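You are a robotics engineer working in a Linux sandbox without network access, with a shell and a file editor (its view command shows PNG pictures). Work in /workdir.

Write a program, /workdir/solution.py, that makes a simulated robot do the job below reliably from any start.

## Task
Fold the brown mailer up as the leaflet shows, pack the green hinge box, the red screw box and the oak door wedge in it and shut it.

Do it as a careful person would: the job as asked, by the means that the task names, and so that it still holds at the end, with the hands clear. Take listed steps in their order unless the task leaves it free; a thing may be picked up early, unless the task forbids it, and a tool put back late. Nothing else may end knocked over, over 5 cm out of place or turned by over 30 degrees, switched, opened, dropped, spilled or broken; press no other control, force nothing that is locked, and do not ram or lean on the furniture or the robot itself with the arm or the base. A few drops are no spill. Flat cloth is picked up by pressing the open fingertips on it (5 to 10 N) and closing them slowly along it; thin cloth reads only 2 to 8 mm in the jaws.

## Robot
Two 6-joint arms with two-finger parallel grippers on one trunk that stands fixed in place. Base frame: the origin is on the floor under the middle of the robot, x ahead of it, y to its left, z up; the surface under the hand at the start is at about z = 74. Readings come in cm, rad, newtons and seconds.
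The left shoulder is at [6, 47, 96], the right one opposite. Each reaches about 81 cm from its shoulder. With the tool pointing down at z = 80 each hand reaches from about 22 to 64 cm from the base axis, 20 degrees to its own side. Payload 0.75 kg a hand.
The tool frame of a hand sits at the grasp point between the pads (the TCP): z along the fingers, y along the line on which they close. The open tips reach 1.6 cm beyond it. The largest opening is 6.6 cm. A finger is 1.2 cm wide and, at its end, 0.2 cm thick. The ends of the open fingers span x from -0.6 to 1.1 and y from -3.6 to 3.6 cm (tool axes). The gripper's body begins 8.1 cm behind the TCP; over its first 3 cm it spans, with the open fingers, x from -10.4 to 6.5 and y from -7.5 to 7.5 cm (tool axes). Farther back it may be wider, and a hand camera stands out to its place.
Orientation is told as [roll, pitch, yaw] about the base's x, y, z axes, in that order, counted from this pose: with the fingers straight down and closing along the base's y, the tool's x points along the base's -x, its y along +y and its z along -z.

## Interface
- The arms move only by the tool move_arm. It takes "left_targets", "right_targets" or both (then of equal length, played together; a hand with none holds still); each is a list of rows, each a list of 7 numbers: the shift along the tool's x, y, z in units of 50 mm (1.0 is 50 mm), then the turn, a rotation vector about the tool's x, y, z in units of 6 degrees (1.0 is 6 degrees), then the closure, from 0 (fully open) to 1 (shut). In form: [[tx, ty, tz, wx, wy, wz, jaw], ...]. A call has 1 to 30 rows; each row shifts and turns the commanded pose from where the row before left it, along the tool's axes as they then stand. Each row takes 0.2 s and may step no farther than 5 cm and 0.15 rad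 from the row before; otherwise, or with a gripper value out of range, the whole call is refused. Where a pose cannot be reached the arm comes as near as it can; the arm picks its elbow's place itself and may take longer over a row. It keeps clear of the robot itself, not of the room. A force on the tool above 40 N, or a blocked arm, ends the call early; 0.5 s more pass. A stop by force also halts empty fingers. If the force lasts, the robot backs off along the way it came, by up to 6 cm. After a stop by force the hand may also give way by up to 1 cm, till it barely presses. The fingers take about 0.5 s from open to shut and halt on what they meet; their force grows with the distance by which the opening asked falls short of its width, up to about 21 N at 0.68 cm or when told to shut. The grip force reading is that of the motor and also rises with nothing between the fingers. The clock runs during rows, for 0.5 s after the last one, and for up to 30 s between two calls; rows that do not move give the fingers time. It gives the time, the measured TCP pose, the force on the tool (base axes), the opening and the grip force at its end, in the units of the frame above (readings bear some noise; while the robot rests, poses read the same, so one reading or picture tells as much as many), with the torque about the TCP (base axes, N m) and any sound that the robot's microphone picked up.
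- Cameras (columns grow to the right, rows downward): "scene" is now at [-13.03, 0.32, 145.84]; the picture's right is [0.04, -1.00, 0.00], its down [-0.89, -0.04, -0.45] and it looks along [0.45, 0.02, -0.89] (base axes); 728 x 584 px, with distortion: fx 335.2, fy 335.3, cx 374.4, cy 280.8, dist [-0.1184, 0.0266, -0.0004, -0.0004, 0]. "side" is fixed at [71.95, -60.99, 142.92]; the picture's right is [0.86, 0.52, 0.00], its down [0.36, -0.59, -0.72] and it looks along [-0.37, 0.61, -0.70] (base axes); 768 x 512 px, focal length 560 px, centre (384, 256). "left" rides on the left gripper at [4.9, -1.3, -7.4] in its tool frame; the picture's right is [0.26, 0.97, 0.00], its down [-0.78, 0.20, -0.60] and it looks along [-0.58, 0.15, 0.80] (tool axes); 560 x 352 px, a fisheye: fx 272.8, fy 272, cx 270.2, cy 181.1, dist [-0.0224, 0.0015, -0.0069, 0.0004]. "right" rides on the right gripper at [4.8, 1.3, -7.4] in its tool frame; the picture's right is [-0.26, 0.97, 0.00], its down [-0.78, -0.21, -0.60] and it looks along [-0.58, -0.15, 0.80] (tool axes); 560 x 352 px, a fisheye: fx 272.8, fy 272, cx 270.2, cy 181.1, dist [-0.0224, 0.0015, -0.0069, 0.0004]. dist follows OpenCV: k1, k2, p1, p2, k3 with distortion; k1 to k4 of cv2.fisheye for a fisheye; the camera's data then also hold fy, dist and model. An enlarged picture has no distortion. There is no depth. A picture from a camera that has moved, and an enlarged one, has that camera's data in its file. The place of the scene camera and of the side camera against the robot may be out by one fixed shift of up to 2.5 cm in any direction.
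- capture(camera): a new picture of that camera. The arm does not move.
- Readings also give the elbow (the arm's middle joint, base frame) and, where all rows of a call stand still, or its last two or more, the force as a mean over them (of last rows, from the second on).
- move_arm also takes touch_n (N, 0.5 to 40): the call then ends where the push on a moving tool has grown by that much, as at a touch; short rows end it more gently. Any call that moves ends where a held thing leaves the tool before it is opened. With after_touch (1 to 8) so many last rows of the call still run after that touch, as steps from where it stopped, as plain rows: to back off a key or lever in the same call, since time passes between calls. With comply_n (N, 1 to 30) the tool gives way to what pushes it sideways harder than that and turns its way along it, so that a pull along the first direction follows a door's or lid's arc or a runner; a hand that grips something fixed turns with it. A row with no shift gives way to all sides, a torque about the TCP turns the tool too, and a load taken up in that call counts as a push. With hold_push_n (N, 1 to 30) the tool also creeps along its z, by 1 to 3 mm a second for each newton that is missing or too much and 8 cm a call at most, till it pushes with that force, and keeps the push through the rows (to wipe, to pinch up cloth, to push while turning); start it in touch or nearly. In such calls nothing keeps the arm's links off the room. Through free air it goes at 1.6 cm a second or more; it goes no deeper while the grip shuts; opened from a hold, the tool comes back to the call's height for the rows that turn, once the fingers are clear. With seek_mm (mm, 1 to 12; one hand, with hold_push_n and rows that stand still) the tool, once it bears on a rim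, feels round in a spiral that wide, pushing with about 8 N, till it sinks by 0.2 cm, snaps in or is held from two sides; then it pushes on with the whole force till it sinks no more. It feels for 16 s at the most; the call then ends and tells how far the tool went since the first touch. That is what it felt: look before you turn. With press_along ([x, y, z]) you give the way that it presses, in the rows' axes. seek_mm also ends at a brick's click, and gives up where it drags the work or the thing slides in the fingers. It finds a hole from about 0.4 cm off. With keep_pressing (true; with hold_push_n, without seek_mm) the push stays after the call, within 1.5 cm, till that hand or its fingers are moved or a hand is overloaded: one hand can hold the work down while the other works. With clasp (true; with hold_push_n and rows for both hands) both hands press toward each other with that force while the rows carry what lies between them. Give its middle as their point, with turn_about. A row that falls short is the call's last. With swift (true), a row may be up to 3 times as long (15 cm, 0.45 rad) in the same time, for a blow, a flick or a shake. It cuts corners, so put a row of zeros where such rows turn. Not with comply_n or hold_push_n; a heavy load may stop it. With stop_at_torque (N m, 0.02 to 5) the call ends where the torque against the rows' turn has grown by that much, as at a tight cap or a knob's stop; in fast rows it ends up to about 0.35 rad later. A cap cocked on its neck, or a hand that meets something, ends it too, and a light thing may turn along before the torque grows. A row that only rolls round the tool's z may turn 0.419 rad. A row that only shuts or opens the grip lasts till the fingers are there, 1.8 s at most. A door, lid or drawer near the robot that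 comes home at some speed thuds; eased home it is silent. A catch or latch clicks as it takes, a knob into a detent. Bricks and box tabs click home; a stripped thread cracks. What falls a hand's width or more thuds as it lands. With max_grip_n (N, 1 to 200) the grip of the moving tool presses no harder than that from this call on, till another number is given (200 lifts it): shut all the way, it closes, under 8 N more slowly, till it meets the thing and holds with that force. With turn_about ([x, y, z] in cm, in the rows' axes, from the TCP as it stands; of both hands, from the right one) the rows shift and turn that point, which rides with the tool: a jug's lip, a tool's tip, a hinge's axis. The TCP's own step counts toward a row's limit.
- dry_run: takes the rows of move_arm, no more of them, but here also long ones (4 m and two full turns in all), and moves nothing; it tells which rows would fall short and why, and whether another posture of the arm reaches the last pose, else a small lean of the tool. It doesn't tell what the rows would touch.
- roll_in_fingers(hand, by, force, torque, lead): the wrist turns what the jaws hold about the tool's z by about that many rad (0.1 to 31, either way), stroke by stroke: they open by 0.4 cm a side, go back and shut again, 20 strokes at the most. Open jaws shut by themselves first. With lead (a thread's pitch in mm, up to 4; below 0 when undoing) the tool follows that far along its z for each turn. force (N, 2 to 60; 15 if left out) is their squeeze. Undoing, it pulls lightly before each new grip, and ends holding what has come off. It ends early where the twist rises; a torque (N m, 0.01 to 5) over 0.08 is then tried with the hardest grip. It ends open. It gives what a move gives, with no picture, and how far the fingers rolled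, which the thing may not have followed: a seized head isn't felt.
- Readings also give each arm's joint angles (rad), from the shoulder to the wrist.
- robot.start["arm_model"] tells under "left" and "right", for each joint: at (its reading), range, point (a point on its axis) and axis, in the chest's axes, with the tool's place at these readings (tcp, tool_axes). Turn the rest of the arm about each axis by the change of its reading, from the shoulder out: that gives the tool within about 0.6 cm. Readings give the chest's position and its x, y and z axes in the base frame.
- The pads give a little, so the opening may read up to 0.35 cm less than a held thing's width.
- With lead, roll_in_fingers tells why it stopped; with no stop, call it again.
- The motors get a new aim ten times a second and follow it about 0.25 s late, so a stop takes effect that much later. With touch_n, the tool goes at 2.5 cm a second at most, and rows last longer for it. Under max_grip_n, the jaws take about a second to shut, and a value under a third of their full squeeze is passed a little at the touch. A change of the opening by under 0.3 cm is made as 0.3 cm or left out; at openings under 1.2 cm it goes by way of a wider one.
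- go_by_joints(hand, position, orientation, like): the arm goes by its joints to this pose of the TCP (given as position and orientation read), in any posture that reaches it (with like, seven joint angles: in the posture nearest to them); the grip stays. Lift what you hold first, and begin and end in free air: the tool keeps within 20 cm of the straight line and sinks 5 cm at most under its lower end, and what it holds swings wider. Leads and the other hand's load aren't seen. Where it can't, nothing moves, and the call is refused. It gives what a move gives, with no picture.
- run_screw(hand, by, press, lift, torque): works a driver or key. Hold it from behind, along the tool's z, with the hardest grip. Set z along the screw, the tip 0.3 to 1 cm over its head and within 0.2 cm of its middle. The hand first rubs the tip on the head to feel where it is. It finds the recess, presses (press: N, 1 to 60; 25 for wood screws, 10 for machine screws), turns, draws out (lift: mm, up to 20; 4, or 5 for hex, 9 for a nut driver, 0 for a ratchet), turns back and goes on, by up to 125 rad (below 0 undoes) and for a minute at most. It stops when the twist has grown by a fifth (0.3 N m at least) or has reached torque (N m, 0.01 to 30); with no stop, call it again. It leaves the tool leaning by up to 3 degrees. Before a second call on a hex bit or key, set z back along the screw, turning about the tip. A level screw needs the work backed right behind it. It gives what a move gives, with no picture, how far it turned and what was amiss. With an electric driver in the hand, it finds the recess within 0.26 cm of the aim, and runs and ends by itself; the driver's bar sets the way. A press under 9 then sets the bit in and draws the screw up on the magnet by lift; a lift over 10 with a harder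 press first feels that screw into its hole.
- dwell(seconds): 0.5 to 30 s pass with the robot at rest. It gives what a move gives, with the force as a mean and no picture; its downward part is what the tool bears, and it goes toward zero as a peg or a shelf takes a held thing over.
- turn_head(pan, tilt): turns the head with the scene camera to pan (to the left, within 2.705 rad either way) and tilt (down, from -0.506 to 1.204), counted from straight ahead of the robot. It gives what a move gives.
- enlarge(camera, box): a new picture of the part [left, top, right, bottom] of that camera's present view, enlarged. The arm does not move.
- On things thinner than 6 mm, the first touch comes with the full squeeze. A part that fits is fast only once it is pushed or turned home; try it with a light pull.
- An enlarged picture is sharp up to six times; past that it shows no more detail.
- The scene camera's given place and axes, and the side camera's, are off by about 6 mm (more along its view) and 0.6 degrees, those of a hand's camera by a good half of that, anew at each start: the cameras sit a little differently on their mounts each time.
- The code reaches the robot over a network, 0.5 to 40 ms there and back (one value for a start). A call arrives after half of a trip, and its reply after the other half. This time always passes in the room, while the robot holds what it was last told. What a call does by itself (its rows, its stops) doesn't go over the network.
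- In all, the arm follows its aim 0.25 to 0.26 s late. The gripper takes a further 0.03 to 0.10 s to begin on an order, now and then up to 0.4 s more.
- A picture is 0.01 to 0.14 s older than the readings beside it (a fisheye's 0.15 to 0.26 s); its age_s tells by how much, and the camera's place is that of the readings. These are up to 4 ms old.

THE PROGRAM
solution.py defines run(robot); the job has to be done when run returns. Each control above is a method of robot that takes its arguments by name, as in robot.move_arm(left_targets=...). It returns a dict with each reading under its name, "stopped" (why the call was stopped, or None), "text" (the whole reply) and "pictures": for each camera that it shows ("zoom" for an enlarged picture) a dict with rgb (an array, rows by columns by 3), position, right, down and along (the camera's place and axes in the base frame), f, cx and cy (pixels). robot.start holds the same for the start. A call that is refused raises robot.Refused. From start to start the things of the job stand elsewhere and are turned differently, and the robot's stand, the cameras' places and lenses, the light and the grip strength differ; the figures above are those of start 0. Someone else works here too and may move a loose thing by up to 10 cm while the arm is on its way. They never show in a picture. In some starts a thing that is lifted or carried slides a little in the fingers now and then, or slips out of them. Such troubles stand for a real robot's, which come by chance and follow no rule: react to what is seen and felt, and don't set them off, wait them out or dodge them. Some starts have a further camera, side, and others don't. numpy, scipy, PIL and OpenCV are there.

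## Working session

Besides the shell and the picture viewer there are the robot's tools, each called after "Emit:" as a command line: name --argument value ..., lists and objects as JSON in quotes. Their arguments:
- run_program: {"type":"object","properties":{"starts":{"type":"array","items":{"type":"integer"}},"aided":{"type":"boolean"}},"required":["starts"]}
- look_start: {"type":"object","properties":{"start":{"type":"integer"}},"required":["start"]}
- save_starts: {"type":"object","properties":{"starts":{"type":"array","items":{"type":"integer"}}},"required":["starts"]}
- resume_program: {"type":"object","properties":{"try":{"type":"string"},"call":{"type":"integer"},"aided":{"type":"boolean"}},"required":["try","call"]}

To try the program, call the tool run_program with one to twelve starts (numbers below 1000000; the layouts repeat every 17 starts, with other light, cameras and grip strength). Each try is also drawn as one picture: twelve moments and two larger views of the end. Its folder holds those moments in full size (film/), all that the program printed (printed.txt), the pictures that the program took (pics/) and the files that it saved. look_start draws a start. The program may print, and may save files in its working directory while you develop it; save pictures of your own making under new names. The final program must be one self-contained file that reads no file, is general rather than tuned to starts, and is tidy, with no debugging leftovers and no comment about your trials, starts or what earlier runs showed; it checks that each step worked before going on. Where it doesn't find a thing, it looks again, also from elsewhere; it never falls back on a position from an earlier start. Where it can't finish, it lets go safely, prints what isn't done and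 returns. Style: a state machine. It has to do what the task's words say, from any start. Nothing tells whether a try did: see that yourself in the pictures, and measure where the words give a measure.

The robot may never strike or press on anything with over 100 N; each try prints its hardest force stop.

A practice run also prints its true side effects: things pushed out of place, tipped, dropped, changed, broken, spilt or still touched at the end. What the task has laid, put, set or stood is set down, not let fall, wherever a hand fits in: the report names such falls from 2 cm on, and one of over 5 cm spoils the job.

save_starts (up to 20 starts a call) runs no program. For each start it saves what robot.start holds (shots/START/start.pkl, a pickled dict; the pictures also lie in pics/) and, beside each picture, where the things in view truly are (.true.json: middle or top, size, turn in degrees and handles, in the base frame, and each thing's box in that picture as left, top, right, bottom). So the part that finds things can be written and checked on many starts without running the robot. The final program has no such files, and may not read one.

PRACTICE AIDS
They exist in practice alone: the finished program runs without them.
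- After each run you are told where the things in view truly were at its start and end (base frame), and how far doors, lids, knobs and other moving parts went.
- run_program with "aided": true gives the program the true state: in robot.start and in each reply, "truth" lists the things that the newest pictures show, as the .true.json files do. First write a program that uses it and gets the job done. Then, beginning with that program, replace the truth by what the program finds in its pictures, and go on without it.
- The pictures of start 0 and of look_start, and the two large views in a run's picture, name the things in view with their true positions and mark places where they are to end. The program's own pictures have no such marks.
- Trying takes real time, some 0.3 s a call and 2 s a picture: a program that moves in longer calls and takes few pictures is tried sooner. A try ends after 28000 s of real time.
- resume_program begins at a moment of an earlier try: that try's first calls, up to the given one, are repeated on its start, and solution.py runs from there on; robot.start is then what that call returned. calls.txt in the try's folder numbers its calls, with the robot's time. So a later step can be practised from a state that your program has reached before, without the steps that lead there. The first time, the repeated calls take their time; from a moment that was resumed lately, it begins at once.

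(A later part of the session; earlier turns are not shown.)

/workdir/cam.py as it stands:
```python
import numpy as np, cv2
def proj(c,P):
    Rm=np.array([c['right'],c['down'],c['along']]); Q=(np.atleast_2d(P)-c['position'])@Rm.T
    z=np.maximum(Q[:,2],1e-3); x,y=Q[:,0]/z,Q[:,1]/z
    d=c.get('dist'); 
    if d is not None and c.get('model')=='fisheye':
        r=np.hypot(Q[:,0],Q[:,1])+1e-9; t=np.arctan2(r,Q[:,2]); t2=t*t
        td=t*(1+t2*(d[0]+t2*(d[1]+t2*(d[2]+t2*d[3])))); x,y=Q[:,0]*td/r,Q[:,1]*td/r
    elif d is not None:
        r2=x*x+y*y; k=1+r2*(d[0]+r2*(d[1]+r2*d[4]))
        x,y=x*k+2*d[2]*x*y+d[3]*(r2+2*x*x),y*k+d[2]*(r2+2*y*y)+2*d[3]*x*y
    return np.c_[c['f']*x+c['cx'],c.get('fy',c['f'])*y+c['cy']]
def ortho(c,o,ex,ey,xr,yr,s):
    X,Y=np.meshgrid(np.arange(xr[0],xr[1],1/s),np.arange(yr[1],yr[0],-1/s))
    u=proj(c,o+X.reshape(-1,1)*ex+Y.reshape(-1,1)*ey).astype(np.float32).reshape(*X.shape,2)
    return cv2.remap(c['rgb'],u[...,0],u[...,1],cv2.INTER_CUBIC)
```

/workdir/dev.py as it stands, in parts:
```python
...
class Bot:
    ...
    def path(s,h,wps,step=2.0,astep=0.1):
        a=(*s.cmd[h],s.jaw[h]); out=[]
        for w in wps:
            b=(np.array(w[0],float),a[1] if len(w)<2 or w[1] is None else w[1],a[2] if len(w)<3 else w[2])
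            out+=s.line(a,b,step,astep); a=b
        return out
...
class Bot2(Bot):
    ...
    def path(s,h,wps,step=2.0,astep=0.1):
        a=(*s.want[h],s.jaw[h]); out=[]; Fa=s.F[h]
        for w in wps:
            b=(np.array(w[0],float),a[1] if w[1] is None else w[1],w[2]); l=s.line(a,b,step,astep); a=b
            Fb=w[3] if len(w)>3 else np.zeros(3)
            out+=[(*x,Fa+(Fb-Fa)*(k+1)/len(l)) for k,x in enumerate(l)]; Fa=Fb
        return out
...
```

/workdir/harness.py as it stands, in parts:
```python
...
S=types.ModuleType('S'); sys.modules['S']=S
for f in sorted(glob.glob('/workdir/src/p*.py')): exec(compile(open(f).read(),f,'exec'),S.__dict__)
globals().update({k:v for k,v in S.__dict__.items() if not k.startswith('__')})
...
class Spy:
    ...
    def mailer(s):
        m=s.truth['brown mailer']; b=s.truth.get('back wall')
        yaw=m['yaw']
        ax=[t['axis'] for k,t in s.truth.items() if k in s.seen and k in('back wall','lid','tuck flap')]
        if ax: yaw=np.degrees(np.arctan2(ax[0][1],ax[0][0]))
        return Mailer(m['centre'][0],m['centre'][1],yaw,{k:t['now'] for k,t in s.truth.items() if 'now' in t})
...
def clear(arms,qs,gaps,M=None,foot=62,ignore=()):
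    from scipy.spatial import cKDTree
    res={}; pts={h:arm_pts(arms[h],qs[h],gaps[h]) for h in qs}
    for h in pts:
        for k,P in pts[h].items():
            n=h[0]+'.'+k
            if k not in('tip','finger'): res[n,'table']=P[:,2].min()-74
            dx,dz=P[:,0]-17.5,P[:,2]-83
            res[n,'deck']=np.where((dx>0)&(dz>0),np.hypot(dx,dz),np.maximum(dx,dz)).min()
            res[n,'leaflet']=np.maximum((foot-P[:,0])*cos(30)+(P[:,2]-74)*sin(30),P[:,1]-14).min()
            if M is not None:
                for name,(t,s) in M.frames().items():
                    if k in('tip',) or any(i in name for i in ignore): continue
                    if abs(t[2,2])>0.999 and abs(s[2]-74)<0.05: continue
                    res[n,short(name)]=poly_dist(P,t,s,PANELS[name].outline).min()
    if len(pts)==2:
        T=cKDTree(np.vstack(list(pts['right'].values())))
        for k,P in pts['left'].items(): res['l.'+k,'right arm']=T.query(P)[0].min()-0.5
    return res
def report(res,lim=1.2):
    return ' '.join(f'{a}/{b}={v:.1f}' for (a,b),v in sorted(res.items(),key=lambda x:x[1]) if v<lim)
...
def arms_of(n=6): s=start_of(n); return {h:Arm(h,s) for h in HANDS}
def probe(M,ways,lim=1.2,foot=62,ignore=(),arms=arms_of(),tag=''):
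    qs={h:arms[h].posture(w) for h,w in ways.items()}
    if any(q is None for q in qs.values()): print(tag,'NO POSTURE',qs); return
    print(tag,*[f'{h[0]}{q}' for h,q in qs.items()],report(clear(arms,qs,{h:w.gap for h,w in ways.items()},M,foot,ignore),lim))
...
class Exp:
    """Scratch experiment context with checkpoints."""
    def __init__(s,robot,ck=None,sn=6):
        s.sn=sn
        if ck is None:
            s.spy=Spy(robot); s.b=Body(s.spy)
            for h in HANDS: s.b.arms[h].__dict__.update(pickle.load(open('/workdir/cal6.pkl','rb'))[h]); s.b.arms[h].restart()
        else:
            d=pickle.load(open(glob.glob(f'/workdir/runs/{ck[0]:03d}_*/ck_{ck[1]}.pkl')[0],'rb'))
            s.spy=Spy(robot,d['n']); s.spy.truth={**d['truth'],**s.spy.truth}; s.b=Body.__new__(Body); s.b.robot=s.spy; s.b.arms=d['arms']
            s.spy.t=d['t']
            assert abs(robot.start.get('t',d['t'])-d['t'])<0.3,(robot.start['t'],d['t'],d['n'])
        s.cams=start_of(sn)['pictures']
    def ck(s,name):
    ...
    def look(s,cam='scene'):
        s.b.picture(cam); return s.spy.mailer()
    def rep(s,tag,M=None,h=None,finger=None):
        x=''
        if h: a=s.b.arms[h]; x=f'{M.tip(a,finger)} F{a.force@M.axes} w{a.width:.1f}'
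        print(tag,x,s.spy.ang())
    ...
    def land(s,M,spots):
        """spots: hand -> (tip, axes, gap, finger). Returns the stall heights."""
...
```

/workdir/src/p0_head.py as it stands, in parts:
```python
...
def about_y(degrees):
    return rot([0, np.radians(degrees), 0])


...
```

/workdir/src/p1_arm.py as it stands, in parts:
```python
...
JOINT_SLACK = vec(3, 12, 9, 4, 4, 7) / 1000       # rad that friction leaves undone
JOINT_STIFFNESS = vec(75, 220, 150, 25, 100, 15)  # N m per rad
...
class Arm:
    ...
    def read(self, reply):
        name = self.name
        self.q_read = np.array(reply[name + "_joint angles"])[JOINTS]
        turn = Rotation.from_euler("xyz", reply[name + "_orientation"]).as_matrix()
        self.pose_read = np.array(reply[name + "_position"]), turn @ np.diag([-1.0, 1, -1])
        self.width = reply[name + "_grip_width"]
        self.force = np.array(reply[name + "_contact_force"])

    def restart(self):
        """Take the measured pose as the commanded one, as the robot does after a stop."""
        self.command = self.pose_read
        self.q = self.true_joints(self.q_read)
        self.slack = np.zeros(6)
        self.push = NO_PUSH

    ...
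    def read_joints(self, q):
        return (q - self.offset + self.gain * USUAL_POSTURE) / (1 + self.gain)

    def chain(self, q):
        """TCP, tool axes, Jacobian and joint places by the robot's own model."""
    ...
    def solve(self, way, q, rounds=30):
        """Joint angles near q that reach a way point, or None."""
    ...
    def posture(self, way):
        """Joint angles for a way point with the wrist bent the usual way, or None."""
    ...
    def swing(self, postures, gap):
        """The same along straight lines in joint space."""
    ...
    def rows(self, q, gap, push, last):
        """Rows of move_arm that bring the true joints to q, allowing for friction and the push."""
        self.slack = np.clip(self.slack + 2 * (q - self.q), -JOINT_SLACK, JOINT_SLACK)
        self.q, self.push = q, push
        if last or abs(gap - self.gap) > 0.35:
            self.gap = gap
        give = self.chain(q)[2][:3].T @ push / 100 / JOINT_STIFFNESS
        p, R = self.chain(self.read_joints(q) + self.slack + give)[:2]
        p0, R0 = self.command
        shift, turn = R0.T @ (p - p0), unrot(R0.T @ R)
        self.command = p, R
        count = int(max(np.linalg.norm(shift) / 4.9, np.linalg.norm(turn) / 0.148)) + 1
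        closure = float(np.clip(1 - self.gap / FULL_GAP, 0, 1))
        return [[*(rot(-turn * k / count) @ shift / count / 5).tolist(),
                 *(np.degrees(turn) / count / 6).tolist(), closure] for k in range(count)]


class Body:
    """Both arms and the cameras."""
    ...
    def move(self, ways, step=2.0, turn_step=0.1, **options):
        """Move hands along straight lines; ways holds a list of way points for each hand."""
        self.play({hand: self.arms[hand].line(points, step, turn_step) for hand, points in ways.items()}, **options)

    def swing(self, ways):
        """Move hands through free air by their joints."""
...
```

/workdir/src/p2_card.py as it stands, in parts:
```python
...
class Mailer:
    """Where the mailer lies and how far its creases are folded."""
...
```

Emit:
resume_program --try "023_start6" --call 51 --aided true

```text
start 6: the program ran to its end; ended at 177 s after 25 calls; force stops 0; side effects: hp mailer is still touched; picture: runs/026_start6/film.png
truly, at the start (base frame, cm): brown mailer middle [32.4, -5.9, 74.1], turned -98.0 degrees; green hinge box middle [24.9, 40.8, 74.9], turned -17.0 degrees; brown mailer inside top [32.8, -5.9, 74.3], turned -98.0 degrees; red screw box middle [28.6, -34.8, 74.9], turned -167.0 degrees; oak door wedge middle [42.0, -30.8, 74.9], turned 155.0 degrees; brown mailer right back ear middle [39.4, -18.7, 74.1], turned to 0.0 degrees (shut 90.0, open 0.0); brown mailer right lid wing middle [48.3, -18.9, 74.1], turned to 0.0 degrees (shut 90.0, open 0.0); brown mailer right wall top middle [30.2, -22.0, 74.1], turned to 0.0 degrees (shut 90.0, open 0.0); brown mailer left outer wall middle [34.1, 6.7, 74.1], turned to -0.0 degrees (shut 90.0, open 0.0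); brown mailer right inner wall middle [29.7, -25.4, 74.1], turned to 0.0 degrees (shut 90.0, open 0.0); brown mailer left wall top middle [34.6, 10.2, 74.1], turned to 0.0 degrees (shut 90.0, open 0.0); brown mailer right outer wall middle [30.7, -18.5, 74.1], turned to -0.0 degrees (shut 90.0, open 0.0); brown mailer left inner wall middle [35.0, 13.6, 74.1], turned to 0.0 degrees (shut 90.0, open 0.0); brown mailer left back ear middle [42.6, 4.6, 74.1], turned to 0.0 degrees (shut 90.0, open 0.0); brown mailer left front ear middle [25.4, 6.9, 74.1], turned to -0.0 degrees (shut 90.0, open 0.0); brown mailer back wall middle [41.1, -7.1, 74.1], turned to -0.0 degrees (shut 90.0, open 0.0)
truly, at the end (base frame, cm): brown mailer middle [36.7, -0.4, 74.1], turned -89.0 degrees; green hinge box middle [24.9, 40.8, 74.9], turned -17.0 degrees; brown mailer inside top [37.1, -0.4, 74.3], turned -89.0 degrees; red screw box middle [28.6, -34.8, 74.9], turned -167.0 degrees; oak door wedge middle [42.0, -30.8, 74.9], turned 155.0 degrees; brown mailer front wall middle [27.9, -0.6, 74.2], turned to 0.9 degrees (shut 90.0, open 0.0); brown mailer left lid wing middle [45.8, 10.5, 85.4], turned to 19.0 degrees (shut 90.0, open 0.0); brown mailer left back ear middle [43.1, 11.5, 77.0], turned to 0.1 degrees (shut 90.0, open 0.0); brown mailer lid middle [46.7, -0.1, 85.1], turned to -0.4 degrees (shut 90.0, open 0.0); brown mailer left front ear middle [27.7, 11.2, 74.2], turned to 0.0 degrees (shut 90.0, open 0.0); brown mailer back wall middle [43.5, -0.2, 77.1], turned to 68.2 degrees (shut 90.0, open 0.0); brown mailer left outer wall middle [36.3, 12.4, 74.2], turned to 0.4 degrees (shut 90.0, open 0.0); brown mailer right front ear middle [28.3, -12.3, 74.2],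 turned to 0.1 degrees (shut 90.0, open 0.0); brown mailer right outer wall middle [37.0, -13.1, 74.2], turned to 0.0 degrees (shut 90.0, open 0.0); brown mailer tuck flap middle [49.8, 0.0, 92.7], turned to 0.1 degrees (shut 90.0, open 0.0); brown mailer left wall top middle [36.3, 15.9, 74.2], turned to 0.2 degrees (shut 90.0, open 0.0)
truly, parts that move: brown mailer right back ear turns from 90 (shut) to 0 (open) degrees: 0 at the start, 0 to 0.1 on the way, 0.1 at the end; brown mailer right lid wing turns from 90 (shut) to 0 (open) degrees: 0 at the start, 0 to 0.2 on the way, 0.2 at the end; brown mailer right wall top turns from 90 (shut) to 0 (open) degrees: 0 at the start, 0 to 0.2 on the way, 0.1 at the end; brown mailer left outer wall turns from 90 (shut) to 0 (open) degrees: -0 at the start, -0 to 0.5 on the way, 0.4 at the end; brown mailer right inner wall turns from 90 (shut) to 0 (open) degrees: 0 at the start, 0 to 0 on the way, 0 at the end; brown mailer left wall top turns from 90 (shut) to 0 (open) degrees: 0 at the start, 0 to 0.3 on the way, 0.2 at the end; brown mailer right outer wall turns from 90 (shut) to 0 (open) degrees: -0 at the start, -0 to -0 on the way, 0 at the end; brown mailer left inner wall turns from 90 (shut) to 0 (open) degrees: 0 at the start, 0 to 0.1 on the way, 0.1 at the end
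  land right (-1, -4.5, 0.3) err 0.61 d 0.1 F [-0.6 -4.3  7.5]
  peak t=95 [('B', 103.1, True), ('lid', 1.2, True)]
     rest t=98 [('B', 46.2, True), ('lid', 0.9, True)]
  peak t=101 [('B', 103.9, True), ('lid', 1.1, True)]
     rest t=105 [('B', 48.5, True), ('lid', 0.9, True)]
  peak t=108 [('B', 103.9, True), ('lid', 1.2, True)]
  dwell t=113 [('B', 104.6, True), ('lid', 1.2, True)]
     rest t=116 [('B', 54.7, True), ('lid', 1.0, True)]
  peak t=119 [('B', 103.5, True), ('lid', 1.1, True)]
  dwell t=140 [('B', 104.6, True), ('lid', 1.0, True)]
     rest t=143 [('B', 56.1, True), ('lid', 0.8, True)]
  peak t=147 [('B', 121.8, True), ('lid', -1.7, True)]
     rest t=151 [('B', 59.3, True), ('lid', -0.2, True)]
  peak t=155 [('B', 122.1, True), ('lid', -2.1, True)]
     rest t=159 [('B', 61.6, True), ('lid', -0.3, True)]
  peak t=163 [('B', 122.4, True), ('lid', -2.5, True)]
  dwell t=173 [('B', 122.6, True), ('lid', -2.8, True)]
     rest t=177 [('B', 68.2, True), ('lid', -0.4, True)]
```

```bash
cd /workdir
cat > solution.py <<'E'
import sys; sys.path.insert(0,'/workdir')
from harness import *
def run(robot):
    e=Exp(robot,(24,'front0')); b=e.b; L,R=LEFT,RIGHT; M=e.spy.mailer(); out=(0,-1,0)
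    H=aim(180,62); ht=(1.5,1,0.3); X=1.9; r=6.25
    def way(u,z,push=(0,0,0)): return M.way(L,(X,-FLOOR_Y-u,z),aim(90,p,-90),6.5,out,push)
    p=78
    b.swing({R:[M.way(R,(*ht[:2],6),H,3)],L:[way(7.4,6)]})
    zh=e.land(M,{R:(ht,H,3,None)})[R]; M0=M
    def hold(F): return M0.way(R,(*ht[:2],zh),H,3,push=(0,-F*0.3,-HF))
    for F,HF,p,step in ((13,26,78,0.7),(9,26,78,0.7),(9,26,86,0.7),(9,26,70,0.7),(6,26,78,0.7),(9,26,78,2)):
        b.move({R:[hold(0)]}); M=e.look(); print('--',F,HF,p,step,'hold',b.arms[R].force)
        z0=e.land(M,{L:((X,-13,0),aim(90,p,-90),6.5,out)})[L]
        b.move({R:[hold(F/2),hold(F)],L:[way(r,z0,push=(0,F/2,-2)),way(r,z0,push=(0,F,0))]},step=0.4); e.rep('edge',M,L,out)
        ts=(3,7,12,18,24) if step<1 else (12,24)
        b.move({R:[hold(F*cos(t)) for t in ts],L:[way(r*cos(t),z0+r*sin(t),push=vec(0,cos(t),-sin(t))*F) for t in ts]},step=step); e.rep(ts[-1],M,L,out)
        b.move({R:[hold(0)],L:[way(r+1,3.5)]})
E
```

```text
(no output)
```

Emit:
resume_program --try "024_start6" --call 86 --aided true

```text
start 6: the program crashed; ended at 123 s after 1 calls; force stops 0; side effects: none; picture: runs/027_start6/film.png
truly, at the start (base frame, cm): brown mailer middle [32.4, -5.9, 74.1], turned -98.0 degrees; green hinge box middle [24.9, 40.8, 74.9], turned -17.0 degrees; brown mailer inside top [32.8, -5.9, 74.3], turned -98.0 degrees; red screw box middle [28.6, -34.8, 74.9], turned -167.0 degrees; oak door wedge middle [42.0, -30.8, 74.9], turned 155.0 degrees; brown mailer right back ear middle [39.4, -18.7, 74.1], turned to 0.0 degrees (shut 90.0, open 0.0); brown mailer right lid wing middle [48.3, -18.9, 74.1], turned to 0.0 degrees (shut 90.0, open 0.0); brown mailer right wall top middle [30.2, -22.0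, 74.1], turned to 0.0 degrees (shut 90.0, open 0.0); brown mailer left outer wall middle [34.1, 6.7, 74.1], turned to -0.0 degrees (shut 90.0, open 0.0); brown mailer right inner wall middle [29.7, -25.4, 74.1], turned to 0.0 degrees (shut 90.0, open 0.0); brown mailer left wall top middle [34.6, 10.2, 74.1], turned to 0.0 degrees (shut 90.0, open 0.0); brown mailer right outer wall middle [30.7, -18.5, 74.1], turned to -0.0 degrees (shut 90.0, open 0.0); brown mailer left inner wall middle [35.0, 13.6, 74.1], turned to 0.0 degrees (shut 90.0, open 0.0); brown mailer left back ear middle [42.6, 4.6, 74.1], turned to 0.0 degrees (shut 90.0, open 0.0); brown mailer left front ear middle [25.4, 6.9, 74.1], turned to -0.0 degrees (shut 90.0, open 0.0); brown mailer back wall middle [41.1, -7.1, 74.1], turned to -0.0 degrees (shut 90.0, open 0.0)
truly, at the end (base frame, cm): brown mailer middle [40.3, -0.3, 74.2], turned -88.0 degrees; green hinge box middle [24.9, 40.8, 74.9], turned -17.0 degrees; brown mailer inside top [40.7, -0.3, 74.3], turned -88.0 degrees; red screw box middle [28.6, -34.8, 74.9], turned -167.0 degrees; oak door wedge middle [42.0, -30.8, 74.9], turned 155.0 degrees; brown mailer right back ear middle [48.0, -11.7, 76.7], turned to -1.0 degrees (shut 90.0, open 0.0); brown mailer right outer wall middle [40.8, -13.0, 74.2], turned to 0.0 degrees (shut 90.0, open 0.0); brown mailer left outer wall middle [39.8, 12.5, 74.1], turned to -0.0 degrees (shut 90.0, open 0.0); brown mailer left back ear middle [47.1, 11.7, 76.7], turned to -1.0 degrees (shut 90.0, open 0.0); brown mailer back wall middle [47.6, 0.0, 76.9], turned to 59.8 degrees (shut 90.0, open 0.0); brown mailer left wall top middle [39.7, 15.9, 74.2], turned to 0.2 degrees (shut 90.0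, open 0.0); brown mailer right lid wing middle [52.8, -10.6, 84.1], turned to 0.1 degrees (shut 90.0, open 0.0); brown mailer right wall top middle [41.0, -16.5, 74.2], turned to 0.2 degrees (shut 90.0, open 0.0); brown mailer left lid wing middle [51.4, 10.8, 84.5], turned to 18.9 degrees (shut 90.0, open 0.0); brown mailer left front ear middle [31.2, 11.1, 74.2], turned to 0.1 degrees (shut 90.0, open 0.0); brown mailer lid middle [52.4, 0.2, 84.0], turned to -5.9 degrees (shut 90.0, open 0.0)
truly, parts that move: brown mailer right back ear turns from 90 (shut) to 0 (open) degrees: 0 at the start, -1 to 0 on the way, -1 at the end; brown mailer right lid wing turns from 90 (shut) to 0 (open) degrees: 0 at the start, 0 to 0.1 on the way, 0.1 at the end; brown mailer right wall top turns from 90 (shut) to 0 (open) degrees: 0 at the start, 0 to 0.2 on the way, 0.2 at the end; brown mailer left outer wall turns from 90 (shut) to 0 (open) degrees: -0 at the start, -0 to 0.1 on the way, -0 at the end; brown mailer right inner wall turns from 90 (shut) to 0 (open) degrees: 0 at the start, 0 to 0.1 on the way, 0.1 at the end; brown mailer left wall top turns from 90 (shut) to 0 (open) degrees: 0 at the start, 0 to 0.2 on the way, 0.2 at the end; brown mailer right outer wall turns from 90 (shut) to 0 (open) degrees: -0 at the start, -0 to -0 on the way, 0 at the end; brown mailer left inner wall turns from 90 (shut) to 0 (open) degrees: 0 at the start, 0 to 0.1 on the way, 0.1 at the end
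   * 87 stopped in row 4 (left hand): the arm was blocked (hand on the other arm); the commanded p
Traceback (most recent call last):
  File "solution.py", line 8, in run
    b.swing({R:[M.way(R,(*ht[:2],6),H,3)],L:[way(7.4,6)]})
    ~~~~~~~^^^^^^^^^^^^^^^^^^^^^^^^^^^^^^^^^^^^^^^^^^^^^^^
  File "/workdir/src/p1_arm.py", line 188, in swing
    self.play(paths)
    ~~~~~~~~~^^^^^^^
  File "/workdir/src/p1_arm.py", line 174, in play
    raise Trouble(reply["stopped"] or f"the {short[0]} hand fell short")
S.Trouble: stopped in row 4 (left hand): the arm was blocked (hand on the other arm); the commanded pose is now the measured one
```

```bash
cd /workdir && cat >> harness.py <<'E'
_play=Body.play
def _checked(s,paths,**kw):
    n=max(len(p) for p in paths.values()); worst={}
    for k in sorted(set(range(0,n,2))|{n-1}):
        qs={h:paths[h][min(k,len(paths[h])-1)][0] if h in paths else s.arms[h].q for h in HANDS}
        gs={h:paths[h][min(k,len(paths[h])-1)][1] if h in paths else s.arms[h].gap for h in HANDS}
        for key,v in clear(s.arms,qs,gs,None,FOOT[0]).items(): worst[key]=min(worst.get(key,9),v)
    r=report(worst,0.5)
    if r: print('   ! call',getattr(s.robot,'n',0)+1,r)
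    return _play(s,paths,**kw)
FOOT=[62]
Body.play=_checked
E
python3 - <<'E'
import re
s=open('/workdir/solution.py').read()
s=s.replace("    b.swing({R:[M.way(R,(*ht[:2],6),H,3)],L:[way(7.4,6)]})","    b.move({L:[M.way(L,(18,-3,8),aim(180,80))]}); b.swing({L:[M.way(L,(8,-13,5),aim(90,p,-90),6.5,out)]}); b.swing({R:[M.way(R,(*ht[:2],4),H,3)],L:[way(7.4,3)]})").replace("ht=(1.5,1,0.3)","ht=(2.5,1.5,0.3)")
open('/workdir/solution.py','w').write(s)
E
```

```text
(no output)
```

Emit:
resume_program --try "024_start6" --call 86 --aided true

```text
start 6: the program crashed; ended at 135 s after 12 calls; force stops 1, the hardest at 40 N; side effects: hp mailer is still touched; picture: runs/028_start6/film.png
truly, at the start (base frame, cm): brown mailer middle [32.4, -5.9, 74.1], turned -98.0 degrees; green hinge box middle [24.9, 40.8, 74.9], turned -17.0 degrees; brown mailer inside top [32.8, -5.9, 74.3], turned -98.0 degrees; red screw box middle [28.6, -34.8, 74.9], turned -167.0 degrees; oak door wedge middle [42.0, -30.8, 74.9], turned 155.0 degrees; brown mailer right back ear middle [39.4, -18.7, 74.1], turned to 0.0 degrees (shut 90.0, open 0.0); brown mailer right lid wing middle [48.3, -18.9, 74.1], turned to 0.0 degrees (shut 90.0, open 0.0); brown mailer right wall top middle [30.2, -22.0, 74.1], turned to 0.0 degrees (shut 90.0, open 0.0); brown mailer left outer wall middle [34.1, 6.7, 74.1], turned to -0.0 degrees (shut 90.0, open 0.0); brown mailer right inner wall middle [29.7, -25.4, 74.1], turned to 0.0 degrees (shut 90.0, open 0.0); brown mailer left wall top middle [34.6, 10.2, 74.1], turned to 0.0 degrees (shut 90.0, open 0.0); brown mailer right outer wall middle [30.7, -18.5, 74.1], turned to -0.0 degrees (shut 90.0, open 0.0); brown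 mailer left inner wall middle [35.0, 13.6, 74.1], turned to 0.0 degrees (shut 90.0, open 0.0); brown mailer left back ear middle [42.6, 4.6, 74.1], turned to 0.0 degrees (shut 90.0, open 0.0); brown mailer left front ear middle [25.4, 6.9, 74.1], turned to -0.0 degrees (shut 90.0, open 0.0); brown mailer back wall middle [41.1, -7.1, 74.1], turned to -0.0 degrees (shut 90.0, open 0.0)
truly, at the end (base frame, cm): brown mailer middle [41.3, -0.6, 74.1], turned -93.0 degrees; green hinge box middle [24.9, 40.8, 74.9], turned -17.0 degrees; brown mailer inside top [41.7, -0.6, 74.3], turned -93.0 degrees; red screw box middle [28.6, -34.8, 74.9], turned -167.0 degrees; oak door wedge middle [42.0, -30.8, 74.9], turned 155.0 degrees; brown mailer front wall middle [32.6, -0.2, 74.2], turned to 0.8 degrees (shut 90.0, open 0.0); brown mailer back wall middle [48.6, -0.9, 76.9], turned to 58.9 degrees (shut 90.0, open 0.0); brown mailer right outer wall middle [40.7, -13.4, 74.2], turned to 0.6 degrees (shut 90.0, open 0.0); brown mailer right back ear middle [48.0, -12.7, 76.7], turned to -1.0 degrees (shut 90.0, open 0.0); brown mailer left front ear middle [33.2, 11.5, 74.2], turned to 0.1 degrees (shut 90.0, open 0.0); brown mailer right wall top middle [40.6, -16.8, 74.2], turned to 0.1 degrees (shut 90.0, open 0.0); brown mailer right front ear middle [32.1, -12.0, 74.2], turned to 0.5 degrees (shut 90.0, open 0.0); brown mailer lid middle [53.5, -1.2, 83.9], turned to -5.8 degrees (shut 90.0, open 0.0); brown mailer left outer wall middle [41.9, 12.1, 74.2], turned to 0.3 degrees (shut 90.0, open 0.0); brown mailer right lid wing middle [53.0, -11.9, 84.0], turned to 0.1 degrees (shut 90.0, open 0.0); brown mailer right inner wall middle [40.4, -20.3, 74.2], turned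 to -0.0 degrees (shut 90.0, open 0.0)
truly, parts that move: brown mailer right back ear turns from 90 (shut) to 0 (open) degrees: 0 at the start, -1 to 0 on the way, -1 at the end; brown mailer right lid wing turns from 90 (shut) to 0 (open) degrees: 0 at the start, 0 to 0.1 on the way, 0.1 at the end; brown mailer right wall top turns from 90 (shut) to 0 (open) degrees: 0 at the start, 0 to 0.2 on the way, 0.1 at the end; brown mailer left outer wall turns from 90 (shut) to 0 (open) degrees: -0 at the start, -0 to 0.9 on the way, 0.3 at the end; brown mailer right inner wall turns from 90 (shut) to 0 (open) degrees: 0 at the start, 0 to 0.1 on the way, -0 at the end; brown mailer left wall top turns from 90 (shut) to 0 (open) degrees: 0 at the start, 0 to 0.2 on the way, 0.2 at the end; brown mailer right outer wall turns from 90 (shut) to 0 (open) degrees: -0 at the start, -0 to 0.6 on the way, 0.6 at the end; brown mailer left inner wall turns from 90 (shut) to 0 (open) degrees: 0 at the start, 0 to 0.1 on the way, 0.1 at the end
  land right (2.5, 1.5, 0.3) err 0.40 d 0.1 F [-6.5 -4.2  7.3]
-- 13 26 78 0.7 hold [ 9.5 13.8 22.6]
  land left (1.9, -13, 0) err 0.01 d 0.5 F [-1.4  3.6  6.3]
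edge [  2.14 -11.4    0.12] F[ -8.09 -17.09   1.8 ] w6.6 B=59 F=2 lW~19 lid=-6 |[40.8, -0.5, 74.1] -90 t0
   * 98 stopped in row 4 (right hand): the force on the tool passed its limit at 40 N (the reading
Traceback (most recent call last):
  File "solution.py", line 16, in run
    b.move({R:[hold(F*cos(t)) for t in ts],L:[way(r*cos(t),z0+r*sin(t),push=vec(0,cos(t),-sin(t))*F) for t in ts]},step=step); e.rep(ts[-1],M,L,out)
    ~~~~~~^^^^^^^^^^^^^^^^^^^^^^^^^^^^^^^^^^^^^^^^^^^^^^^^^^^^^^^^^^^^^^^^^^^^^^^^^^^^^^^^^^^^^^^^^^^^^^^^^^^^^^^^^^^^^^^^^^^
  File "/workdir/src/p1_arm.py", line 178, in move
    self.play({hand: self.arms[hand].line(points, step, turn_step) for hand, points in ways.items()}, **options)
    ~~~~~~~~~^^^^^^^^^^^^^^^^^^^^^^^^^^^^^^^^^^^^^^^^^^^^^^^^^^^^^^^^^^^^^^^^^^^^^^^^^^^^^^^^^^^^^^^^^^^^^^^^^^^
  File "/workdir/harness.py", line 163, in _checked
    return _play(s,paths,**kw)
  File "/workdir/src/p1_arm.py", line 174, in play
    raise Trouble(reply["stopped"] or f"the {short[0]} hand fell short")
S.Trouble: stopped in row 4 (right hand): the force on the tool passed its limit at 40 N (the readings are from after the stop); the commanded pose is now the measured one
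```

```bash
cd /workdir && python3 - <<'E'
s=open('src/p1_arm.py').read()
old=s[s.index("        self.slack = np.clip(self.slack + 2 * (q - self.q)"):s.index("        p0, R0 = self.command")]
new='''        give = self.chain(q)[2][:3].T @ push / 100 / JOINT_STIFFNESS
        self.slack = np.clip(self.slack + 2 * (q + give - self.q - self.give), -JOINT_SLACK, JOINT_SLACK)
        self.q, self.push, self.give = q, push, give
        if last or abs(gap - self.gap) > 0.35:
            self.gap = gap
        p, R = self.chain(self.read_joints(q) + self.slack + give)[:2]
'''
s=s.replace(old,new).replace("        self.slack = np.zeros(6)\n","        self.slack, self.give = np.zeros(6), np.zeros(6)\n")
open('src/p1_arm.py','w').write(s)
s=open('harness.py').read()
s=s.replace("            s.spy.t=d['t']\n","            s.spy.t=d['t']\n            for a in s.b.arms.values(): a.__dict__.setdefault('give',a.chain(a.q)[2][:3].T@a.push/100/JOINT_STIFFNESS)\n")
open('harness.py','w').write(s)
s=open('solution.py').read()
s=s.replace("((13,26,78,0.7),(9,26,78,0.7),(9,26,86,0.7),(9,26,70,0.7),(6,26,78,0.7),(9,26,78,2))","((6,18,78,0.7),(4,18,78,0.7),(6,18,86,0.7),(6,18,70,0.7),(6,18,78,2),(9,18,78,0.7))")
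open('solution.py','w').write(s)
E
```

```text
(no output)
```

Emit:
resume_program --try "024_start6" --call 86 --aided true

```text
start 6: the program ran to its end; ended at 172 s after 53 calls; force stops 0; side effects: hp mailer is still touched; picture: runs/029_start6/film.png
truly, at the start (base frame, cm): brown mailer middle [32.4, -5.9, 74.1], turned -98.0 degrees; green hinge box middle [24.9, 40.8, 74.9], turned -17.0 degrees; brown mailer inside top [32.8, -5.9, 74.3], turned -98.0 degrees; red screw box middle [28.6, -34.8, 74.9], turned -167.0 degrees; oak door wedge middle [42.0, -30.8, 74.9], turned 155.0 degrees; brown mailer right back ear middle [39.4, -18.7, 74.1], turned to 0.0 degrees (shut 90.0, open 0.0); brown mailer right lid wing middle [48.3, -18.9, 74.1], turned to 0.0 degrees (shut 90.0, open 0.0); brown mailer right wall top middle [30.2, -22.0, 74.1], turned to 0.0 degrees (shut 90.0, open 0.0); brown mailer left outer wall middle [34.1, 6.7, 74.1], turned to -0.0 degrees (shut 90.0, open 0.0); brown mailer right inner wall middle [29.7, -25.4, 74.1], turned to 0.0 degrees (shut 90.0, open 0.0); brown mailer left wall top middle [34.6, 10.2, 74.1], turned to 0.0 degrees (shut 90.0, open 0.0); brown mailer right outer wall middle [30.7, -18.5, 74.1], turned to -0.0 degrees (shut 90.0, open 0.0); brown mailer left inner wall middle [35.0, 13.6, 74.1], turned to 0.0 degrees (shut 90.0, open 0.0); brown mailer left back ear middle [42.6, 4.6, 74.1], turned to 0.0 degrees (shut 90.0, open 0.0); brown mailer left front ear middle [25.4, 6.9, 74.1], turned to -0.0 degrees (shut 90.0, open 0.0); brown mailer back wall middle [41.1, -7.1, 74.1], turned to -0.0 degrees (shut 90.0, open 0.0)
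truly, at the end (base frame, cm): brown mailer middle [40.6, -0.3, 74.1], turned -89.0 degrees; green hinge box middle [24.9, 40.8, 74.9], turned -17.0 degrees; brown mailer inside top [41.0, -0.3, 74.3], turned -89.0 degrees; red screw box middle [28.6, -34.8, 74.9], turned -167.0 degrees; oak door wedge middle [42.0, -30.8, 74.9], turned 155.0 degrees; brown mailer front wall middle [31.8, -0.4, 74.4], turned to 4.2 degrees (shut 90.0, open 0.0); brown mailer back wall middle [47.8, -0.1, 76.9], turned to 59.5 degrees (shut 90.0, open 0.0); brown mailer right outer wall middle [40.8, -13.0, 74.2], turned to 0.8 degrees (shut 90.0, open 0.0); brown mailer right back ear middle [48.0, -11.9, 76.7], turned to -1.0 degrees (shut 90.0, open 0.0); brown mailer left front ear middle [31.7, 11.3, 74.4], turned to 0.1 degrees (shut 90.0, open 0.0); brown mailer right wall top middle [40.9, -16.5, 74.2], turned to 0.2 degrees (shut 90.0, open 0.0); brown mailer right front ear middle [32.1, -12.2, 74.4], turned to 0.2 degrees (shut 90.0, open 0.0); brown mailer lid middle [52.7, 0.0, 84.0], turned to -5.9 degrees (shut 90.0, open 0.0); brown mailer right lid wing middle [52.9, -10.8, 84.0], turned to 0.1 degrees (shut 90.0, open 0.0); brown mailer left outer wall middle [40.3, 12.5, 74.2], turned to 0.3 degrees (shut 90.0, open 0.0); brown mailer right inner wall middle [40.9, -19.9, 74.3], turned to 0.0 degrees (shut 90.0, open 0.0)
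truly, parts that move: brown mailer right back ear turns from 90 (shut) to 0 (open) degrees: 0 at the start, -1 to 0 on the way, -1 at the end; brown mailer right lid wing turns from 90 (shut) to 0 (open) degrees: 0 at the start, 0 to 0.1 on the way, 0.1 at the end; brown mailer right wall top turns from 90 (shut) to 0 (open) degrees: 0 at the start, 0 to 0.2 on the way, 0.2 at the end; brown mailer left outer wall turns from 90 (shut) to 0 (open) degrees: -0 at the start, -0 to 0.3 on the way, 0.3 at the end; brown mailer right inner wall turns from 90 (shut) to 0 (open) degrees: 0 at the start, 0 to 0.1 on the way, 0 at the end; brown mailer left wall top turns from 90 (shut) to 0 (open) degrees: 0 at the start, 0 to 0.2 on the way, 0.2 at the end; brown mailer right outer wall turns from 90 (shut) to 0 (open) degrees: -0 at the start, -0 to 0.8 on the way, 0.8 at the end; brown mailer left inner wall turns from 90 (shut) to 0 (open) degrees: 0 at the start, 0 to 0.1 on the way, 0.1 at the end
  land right (2.5, 1.5, 0.3) err 0.35 d 0.1 F [-5.4 -4.7  8.1]
-- 6 18 78 0.7 hold [10.2 12.7 22.3]
  land left (1.9, -13, 0) err -0.06 d 0.5 F [-1.9  4.5  8.7]
edge [  1.95 -11.89   0.17] F[ -5.57 -11.69   0.7 ] w6.6 B=60 F=2 lW~19 lid=-6 |[40.5, -0.2, 74.1] -88 t0
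24 [  1.98 -11.59   1.73] F[ 3.68 -5.65 -7.5 ] w6.6 B=60 F=17 lW~19 lid=-6 |[40.5, -0.2, 74.1] -88 t0
-- 4 18 78 0.7 hold [ 6.1  9.5 22.9]
  land left (1.9, -13, 0) err -0.07 d 0.5 F [-3.   5.1 10.8]
edge [  2.05 -11.82   0.04] F[-2.48 -6.91  0.6 ] w6.6 B=60 F=2 lW~19 lid=-6 |[40.5, -0.2, 74.1] -88 t0
24 [  2.36 -10.71   1.99] F[-0.11 -0.2  -3.  ] w6.5 B=60 F=3 lW~19 lid=-6 |[40.5, -0.2, 74.1] -88 t0
-- 6 18 86 0.7 hold [ 4.4  7.  26.3]
  land left (1.9, -13, 0) err -0.06 d 0.5 F [-3.   4.9  6.8]
edge [  1.97 -11.85   0.14] F[ -4.8  -10.06  -1.1 ] w6.6 B=60 F=5 lW~19 lid=-6 |[40.5, -0.2, 74.1] -88 t0
24 [  2.23 -11.64   1.58] F[ 2.62 -5.88 -6.7 ] w6.6 B=60 F=17 lW~19 lid=-6 |[40.5, -0.2, 74.1] -88 t0
-- 6 18 70 0.7 hold [ 3.5  7.5 24.7]
  land left (1.9, -13, 0) err -0.02 d 0.5 F [-5.9 11.4 14.5]
edge [  2.12 -11.76   0.02] F[ -5.61 -10.24   1.4 ] w6.6 B=60 F=2 lW~19 lid=-6 |[40.5, -0.2, 74.1] -88 t0
24 [  2.14 -11.48   1.84] F[ 2.53 -5.68 -5.9 ] w6.6 B=60 F=19 lW~19 lid=-6 |[40.5, -0.2, 74.1] -88 t0
-- 6 18 78 2 hold [ 0.   2.9 26.8]
  land left (1.9, -13, 0) err -0.01 d 0.5 F [-3.   6.9  9.3]
edge [  2.07 -11.84   0.05] F[-4.59 -9.67 -0.4 ] w6.6 B=60 F=4 lW~19 lid=-6 |[40.5, -0.2, 74.1] -88 t0
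24 [  2.3  -11.54   1.76] F[ 2.05 -5.06 -7.1 ] w6.6 B=60 F=19 lW~19 lid=-6 |[40.5, -0.2, 74.1] -88 t0
-- 9 18 78 0.7 hold [ 2.9  4.1 25.1]
  land left (1.9, -13, 0) err -0.06 d 0.5 F [-2.7  6.9 10.8]
edge [  2.11 -11.68   0.01] F[ -4.79 -12.96   1.8 ] w6.6 B=60 F=4 lW~19 lid=-6 |[40.5, -0.3, 74.1] -89 t0
24 [  2.17 -11.38   1.72] F[ 3.08 -7.5  -5.5 ] w6.6 B=60 F=20 lW~19 lid=-6 |[40.6, -0.3, 74.1] -89 t0
```

```bash
cd /workdir && cat > t1.py <<'E'
from harness import *
cx=41; arms=arms_of()
out=[]
for az in (165,180,195):
 for p in (45,55,65):
  for roll in (0,-45,-90,90,-135,45):
   for hx in (0,2.5):
    for hy in (1,2):
      res={}
      for th,X,u,z,lean,g in ((0,1.9,7.4,0,0,6.5),(65,1.9,2.6,5.7,0,6.5),(90,5.5,0.1,4.7,22,3),(120,5.5,-2.3,4.2,22,2.5),(148,5.5,-4,2.8,22,2.5)):
        M=Mailer(cx,0,-90,{'back wall':82,'lid':-15,'left lid wing':19,'front wall':th})
        ws={LEFT:M.way(LEFT,(X,-FLOOR_Y-u,z),about_y(lean)@aim(90,78,-90),g,(0,-1,0)),RIGHT:M.way(RIGHT,(hx,hy,0.3),aim(az,p,roll),0)}
        if th==0: qr=arms[RIGHT].posture(ws[RIGHT])
        if qr is None or qr[4]<0.3: break
        ql=arms[LEFT].solve(ws[LEFT],vec(1.1,0.7,1.6,-0.2,0.6,-0.3))
        for k,v in clear(arms,{LEFT:ql,RIGHT:qr},{LEFT:g,RIGHT:0},M).items():
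            if k[0][0]=='r' or k[1]=='right arm': res[k]=min(res.get(k,9),v)
      if res: out.append((round(min(res.values()),1),az,p,roll,hx,hy,report(res,1.0)))
for o in sorted(out,key=lambda o:-o[0])[:12]: print(o)
E
python3 t1.py
```

```text
(np.float64(0.0), 165, 55, -90, 2.5, 2, 'r.cube/rW=0.0 r.finger/F=0.0 r.cube/rBE=0.1 r.cube/lid=0.2 r.rail/rFE=0.2 l.d405/right arm=0.3 r.cube/B=0.3 r.rail/F=0.8 r.finger/rFE=1.0')
(np.float64(-0.0), 165, 55, 90, 2.5, 2, 'r.finger/F=-0.0 r.rail/rFE=0.2 r.d405/rW=0.3 r.d405/lid=0.6 r.cube/F=0.8 r.rail/F=0.8')
(np.float64(-0.0), 165, 55, -135, 0, 1, 'r.finger/F=-0.0 l.rail/right arm=0.0 l.finger/right arm=0.0 r.d405/F=0.2 r.d405/rFE=0.5 r.rail/rBE=1.0')
(np.float64(-0.0), 165, 55, -135, 2.5, 1, 'r.finger/F=-0.0 r.finger/rFE=0.3 r.d405/rFE=0.5 l.finger/right arm=0.6 r.rail/rBE=1.0')
(np.float64(-0.0), 165, 65, -45, 2.5, 2, 'l.rail/right arm=-0.0 r.finger/F=0.1 l.d405/right arm=0.1 r.rail/lid=0.1 r.rail/rFE=0.2 r.rail/F=0.2 l.finger/right arm=0.3 l.motor/right arm=0.5')
(np.float64(-0.0), 165, 65, -90, 0, 2, 'r.finger/F=-0.0 r.cube/lid=-0.0 l.rail/right arm=0.0 l.d405/right arm=0.1 r.rail/rFE=0.2 r.cube/B=0.3 l.motor/right arm=0.3 r.rail/F=0.4 l.finger/right arm=0.4 l.tip/right arm=0.9 r.cube/rW=1.0')
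(np.float64(-0.0), 165, 65, -90, 2.5, 2, 'r.finger/F=-0.0 r.cube/lid=-0.0 r.cube/rW=0.1 r.rail/rFE=0.2 l.d405/right arm=0.3 r.cube/B=0.4 r.cube/rBE=0.5')
(np.float64(-0.0), 165, 65, 90, 0, 2, 'r.finger/F=-0.0 l.rail/right arm=0.1 r.d405/lid=0.2 r.d405/rW=0.2 r.rail/rFE=0.2 r.rail/F=0.4 l.finger/right arm=0.4 l.tip/right arm=0.7 l.d405/right arm=0.8')
(np.float64(-0.0), 165, 65, 90, 2.5, 2, 'r.finger/F=-0.0 r.d405/lid=0.2 r.d405/rW=0.2 r.rail/rFE=0.2')
(np.float64(-0.0), 180, 45, 0, 2.5, 2, 'r.rail/lid=-0.0 r.rail/rFE=-0.0 r.rail/F=-0.0 r.rail/rW=0.0 r.finger/F=0.1 r.cube/rFE=0.1 r.finger/rFE=0.1 r.rail/rBE=0.4 r.rail/B=0.6')
(np.float64(-0.0), 180, 65, -45, 2.5, 1, 'r.finger/F=-0.0 l.d405/right arm=0.0 r.rail/rFE=0.1 l.rail/right arm=0.2 l.finger/right arm=0.2 r.rail/lid=0.2 l.motor/right arm=0.3 r.rail/F=0.4')
(np.float64(0.0), 195, 45, 0, 2.5, 1, 'r.rail/B=0.0 r.rail/rW=0.1 r.rail/rFE=0.1 r.rail/lid=0.1 r.rail/rBE=0.1 r.finger/F=0.2 r.motor/rW=0.6 r.motor/rBE=0.7 r.finger/rFE=0.7 r.finger/B=0.7 r.finger/rBE=0.9 r.rail/F=0.9')
```

```bash
cd /workdir && cat > t1.py <<'E'
from harness import *
cx=40; arms=arms_of()
for az,p,hx,hy,g in ((180,45,9,1.5,3),(180,42,8.8,1.5,3),(190,45,9,1.5,3)):
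  for roll,azl in ((-90,90),(90,90)):
    print(az,p,hx,hy,roll)
    for th,X,u,z,lean,gl in ((0,-5.5,7.4,0,0,6.5),(65,-5.5,2.6,5.7,0,6.5),(90,0,0.1,4.7,18,3),(120,0,-2.3,4.2,18,2.5),(148,0,-4,2.8,18,2.5)):
        M=Mailer(cx,0,-90,{'back wall':82,'lid':-15,'left lid wing':19,'front wall':th})
        probe(M,{LEFT:M.way(LEFT,(X,-FLOOR_Y-u,z),about_y(lean)@aim(azl,78,roll),gl,(0,-1,0)),RIGHT:M.way(RIGHT,(hx,hy,0.3),aim(az,p),g)},tag=th,lim=1.0)
E
python3 t1.py
```

```text
180 45 9 1.5 -90
0 l[ 1.21  0.99  0.97 -0.22  1.11 -0.27] r[ 0.57  0.75  1.78  1.4   0.65 -2.2 ] r.finger/rBE=0.5
65 l[ 1.13  1.    0.76 -0.2   1.3  -0.39] r[ 0.57  0.75  1.78  1.4   0.65 -2.2 ] r.finger/rBE=0.5 l.finger/right arm=0.9
90 l[ 1.01  0.65  1.52 -0.03  0.59 -0.5 ] r[ 0.57  0.75  1.78  1.4   0.65 -2.2 ] r.finger/rBE=0.5 l.finger/F=0.6
120 l[ 0.97  0.7   1.46 -0.01  0.61 -0.56] r[ 0.57  0.75  1.78  1.4   0.65 -2.2 ] r.finger/rFE=0.3 r.finger/rBE=0.5
148 l[ 0.95  0.75  1.41  0.01  0.61 -0.6 ] r[ 0.57  0.75  1.78  1.4   0.65 -2.2 ] r.finger/rFE=-0.1 r.finger/F=0.4 r.finger/rBE=0.5
180 45 9 1.5 90
0 l[ 1.21  0.99  0.97 -0.22  1.11  2.87] r[ 0.57  0.75  1.78  1.4   0.65 -2.2 ] r.finger/rBE=0.5
65 l[ 1.14  1.    0.76 -0.2   1.29  2.75] r[ 0.57  0.75  1.78  1.4   0.65 -2.2 ] r.finger/rBE=0.5
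90 l[ 1.01  0.65  1.52 -0.03  0.59  2.64] r[ 0.57  0.75  1.78  1.4   0.65 -2.2 ] r.finger/rBE=0.5 l.finger/F=0.6
120 l[ 0.98  0.7   1.46 -0.    0.61  2.58] r[ 0.57  0.75  1.78  1.4   0.65 -2.2 ] r.finger/rFE=0.3 r.finger/rBE=0.5
148 l[0.95 0.75 1.41 0.01 0.6  2.54] r[ 0.57  0.75  1.78  1.4   0.65 -2.2 ] r.finger/rFE=-0.1 r.finger/F=0.4 r.finger/rBE=0.5
180 42 8.8 1.5 -90
0 l[ 1.21  0.99  0.97 -0.22  1.11 -0.27] r[ 0.56  0.76  1.78  1.49  0.68 -2.29] r.finger/rBE=0.5
65 l[ 1.13  1.    0.76 -0.2   1.3  -0.39] r[ 0.56  0.76  1.78  1.49  0.68 -2.29] r.finger/rBE=0.5
90 l[ 1.01  0.65  1.52 -0.03  0.59 -0.5 ] r[ 0.56  0.76  1.78  1.49  0.68 -2.29] r.finger/rBE=0.5 l.finger/F=0.6
120 l[ 0.97  0.7   1.46 -0.01  0.61 -0.56] r[ 0.56  0.76  1.78  1.49  0.68 -2.29] r.finger/rFE=0.3 r.finger/rBE=0.5
148 l[ 0.95  0.75  1.41  0.01  0.61 -0.6 ] r[ 0.56  0.76  1.78  1.49  0.68 -2.29] r.finger/rFE=0.1 r.finger/F=0.3 r.finger/rBE=0.5
180 42 8.8 1.5 90
0 l[ 1.21  0.99  0.97 -0.22  1.11  2.87] r[ 0.56  0.76  1.78  1.49  0.68 -2.29] r.finger/rBE=0.5
65 l[ 1.14  1.    0.76 -0.2   1.29  2.75] r[ 0.56  0.76  1.78  1.49  0.68 -2.29] r.finger/rBE=0.5
90 l[ 1.01  0.65  1.52 -0.03  0.59  2.64] r[ 0.56  0.76  1.78  1.49  0.68 -2.29] r.finger/rBE=0.5 l.finger/F=0.6
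120 l[ 0.98  0.7   1.46 -0.    0.61  2.58] r[ 0.56  0.76  1.78  1.49  0.68 -2.29] r.finger/rFE=0.3 r.finger/rBE=0.5
148 l[0.95 0.75 1.41 0.01 0.6  2.54] r[ 0.56  0.76  1.78  1.49  0.68 -2.29] r.finger/rFE=0.1 r.finger/F=0.3 r.finger/rBE=0.5
190 45 9 1.5 -90
0 l[ 1.21  0.99  0.97 -0.22  1.11 -0.27] r[ 0.54  0.79  1.66  1.21  0.78 -2.15] r.finger/rBE=-0.1 r.finger/rW=1.0
65 l[ 1.13  1.    0.76 -0.2   1.3  -0.39] r[ 0.54  0.79  1.66  1.21  0.78 -2.15] r.finger/rBE=-0.1 r.finger/rW=1.0
90 l[ 1.01  0.65  1.52 -0.03  0.59 -0.5 ] r[ 0.54  0.79  1.66  1.21  0.78 -2.15] r.finger/rBE=-0.1 l.finger/F=0.6 r.finger/rW=1.0
120 l[ 0.97  0.7   1.46 -0.01  0.61 -0.56] r[ 0.54  0.79  1.66  1.21  0.78 -2.15] r.finger/rBE=-0.1 r.finger/rFE=0.7 r.finger/rW=1.0
148 l[ 0.95  0.75  1.41  0.01  0.61 -0.6 ] r[ 0.54  0.79  1.66  1.21  0.78 -2.15] r.finger/rBE=-0.1 r.finger/rFE=0.2 r.finger/F=0.8 r.finger/rW=1.0
190 45 9 1.5 90
0 l[ 1.21  0.99  0.97 -0.22  1.11  2.87] r[ 0.54  0.79  1.66  1.21  0.78 -2.15] r.finger/rBE=-0.1 r.finger/rW=1.0
65 l[ 1.14  1.    0.76 -0.2   1.29  2.75] r[ 0.54  0.79  1.66  1.21  0.78 -2.15] r.finger/rBE=-0.1 r.finger/rW=1.0
90 l[ 1.01  0.65  1.52 -0.03  0.59  2.64] r[ 0.54  0.79  1.66  1.21  0.78 -2.15] r.finger/rBE=-0.1 l.finger/F=0.6 r.finger/rW=1.0
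120 l[ 0.98  0.7   1.46 -0.    0.61  2.58] r[ 0.54  0.79  1.66  1.21  0.78 -2.15] r.finger/rBE=-0.1 r.finger/rFE=0.7 r.finger/rW=1.0
148 l[0.95 0.75 1.41 0.01 0.6  2.54] r[ 0.54  0.79  1.66  1.21  0.78 -2.15] r.finger/rBE=-0.1 r.finger/rFE=0.2 r.finger/F=0.8 r.finger/rW=1.0
```

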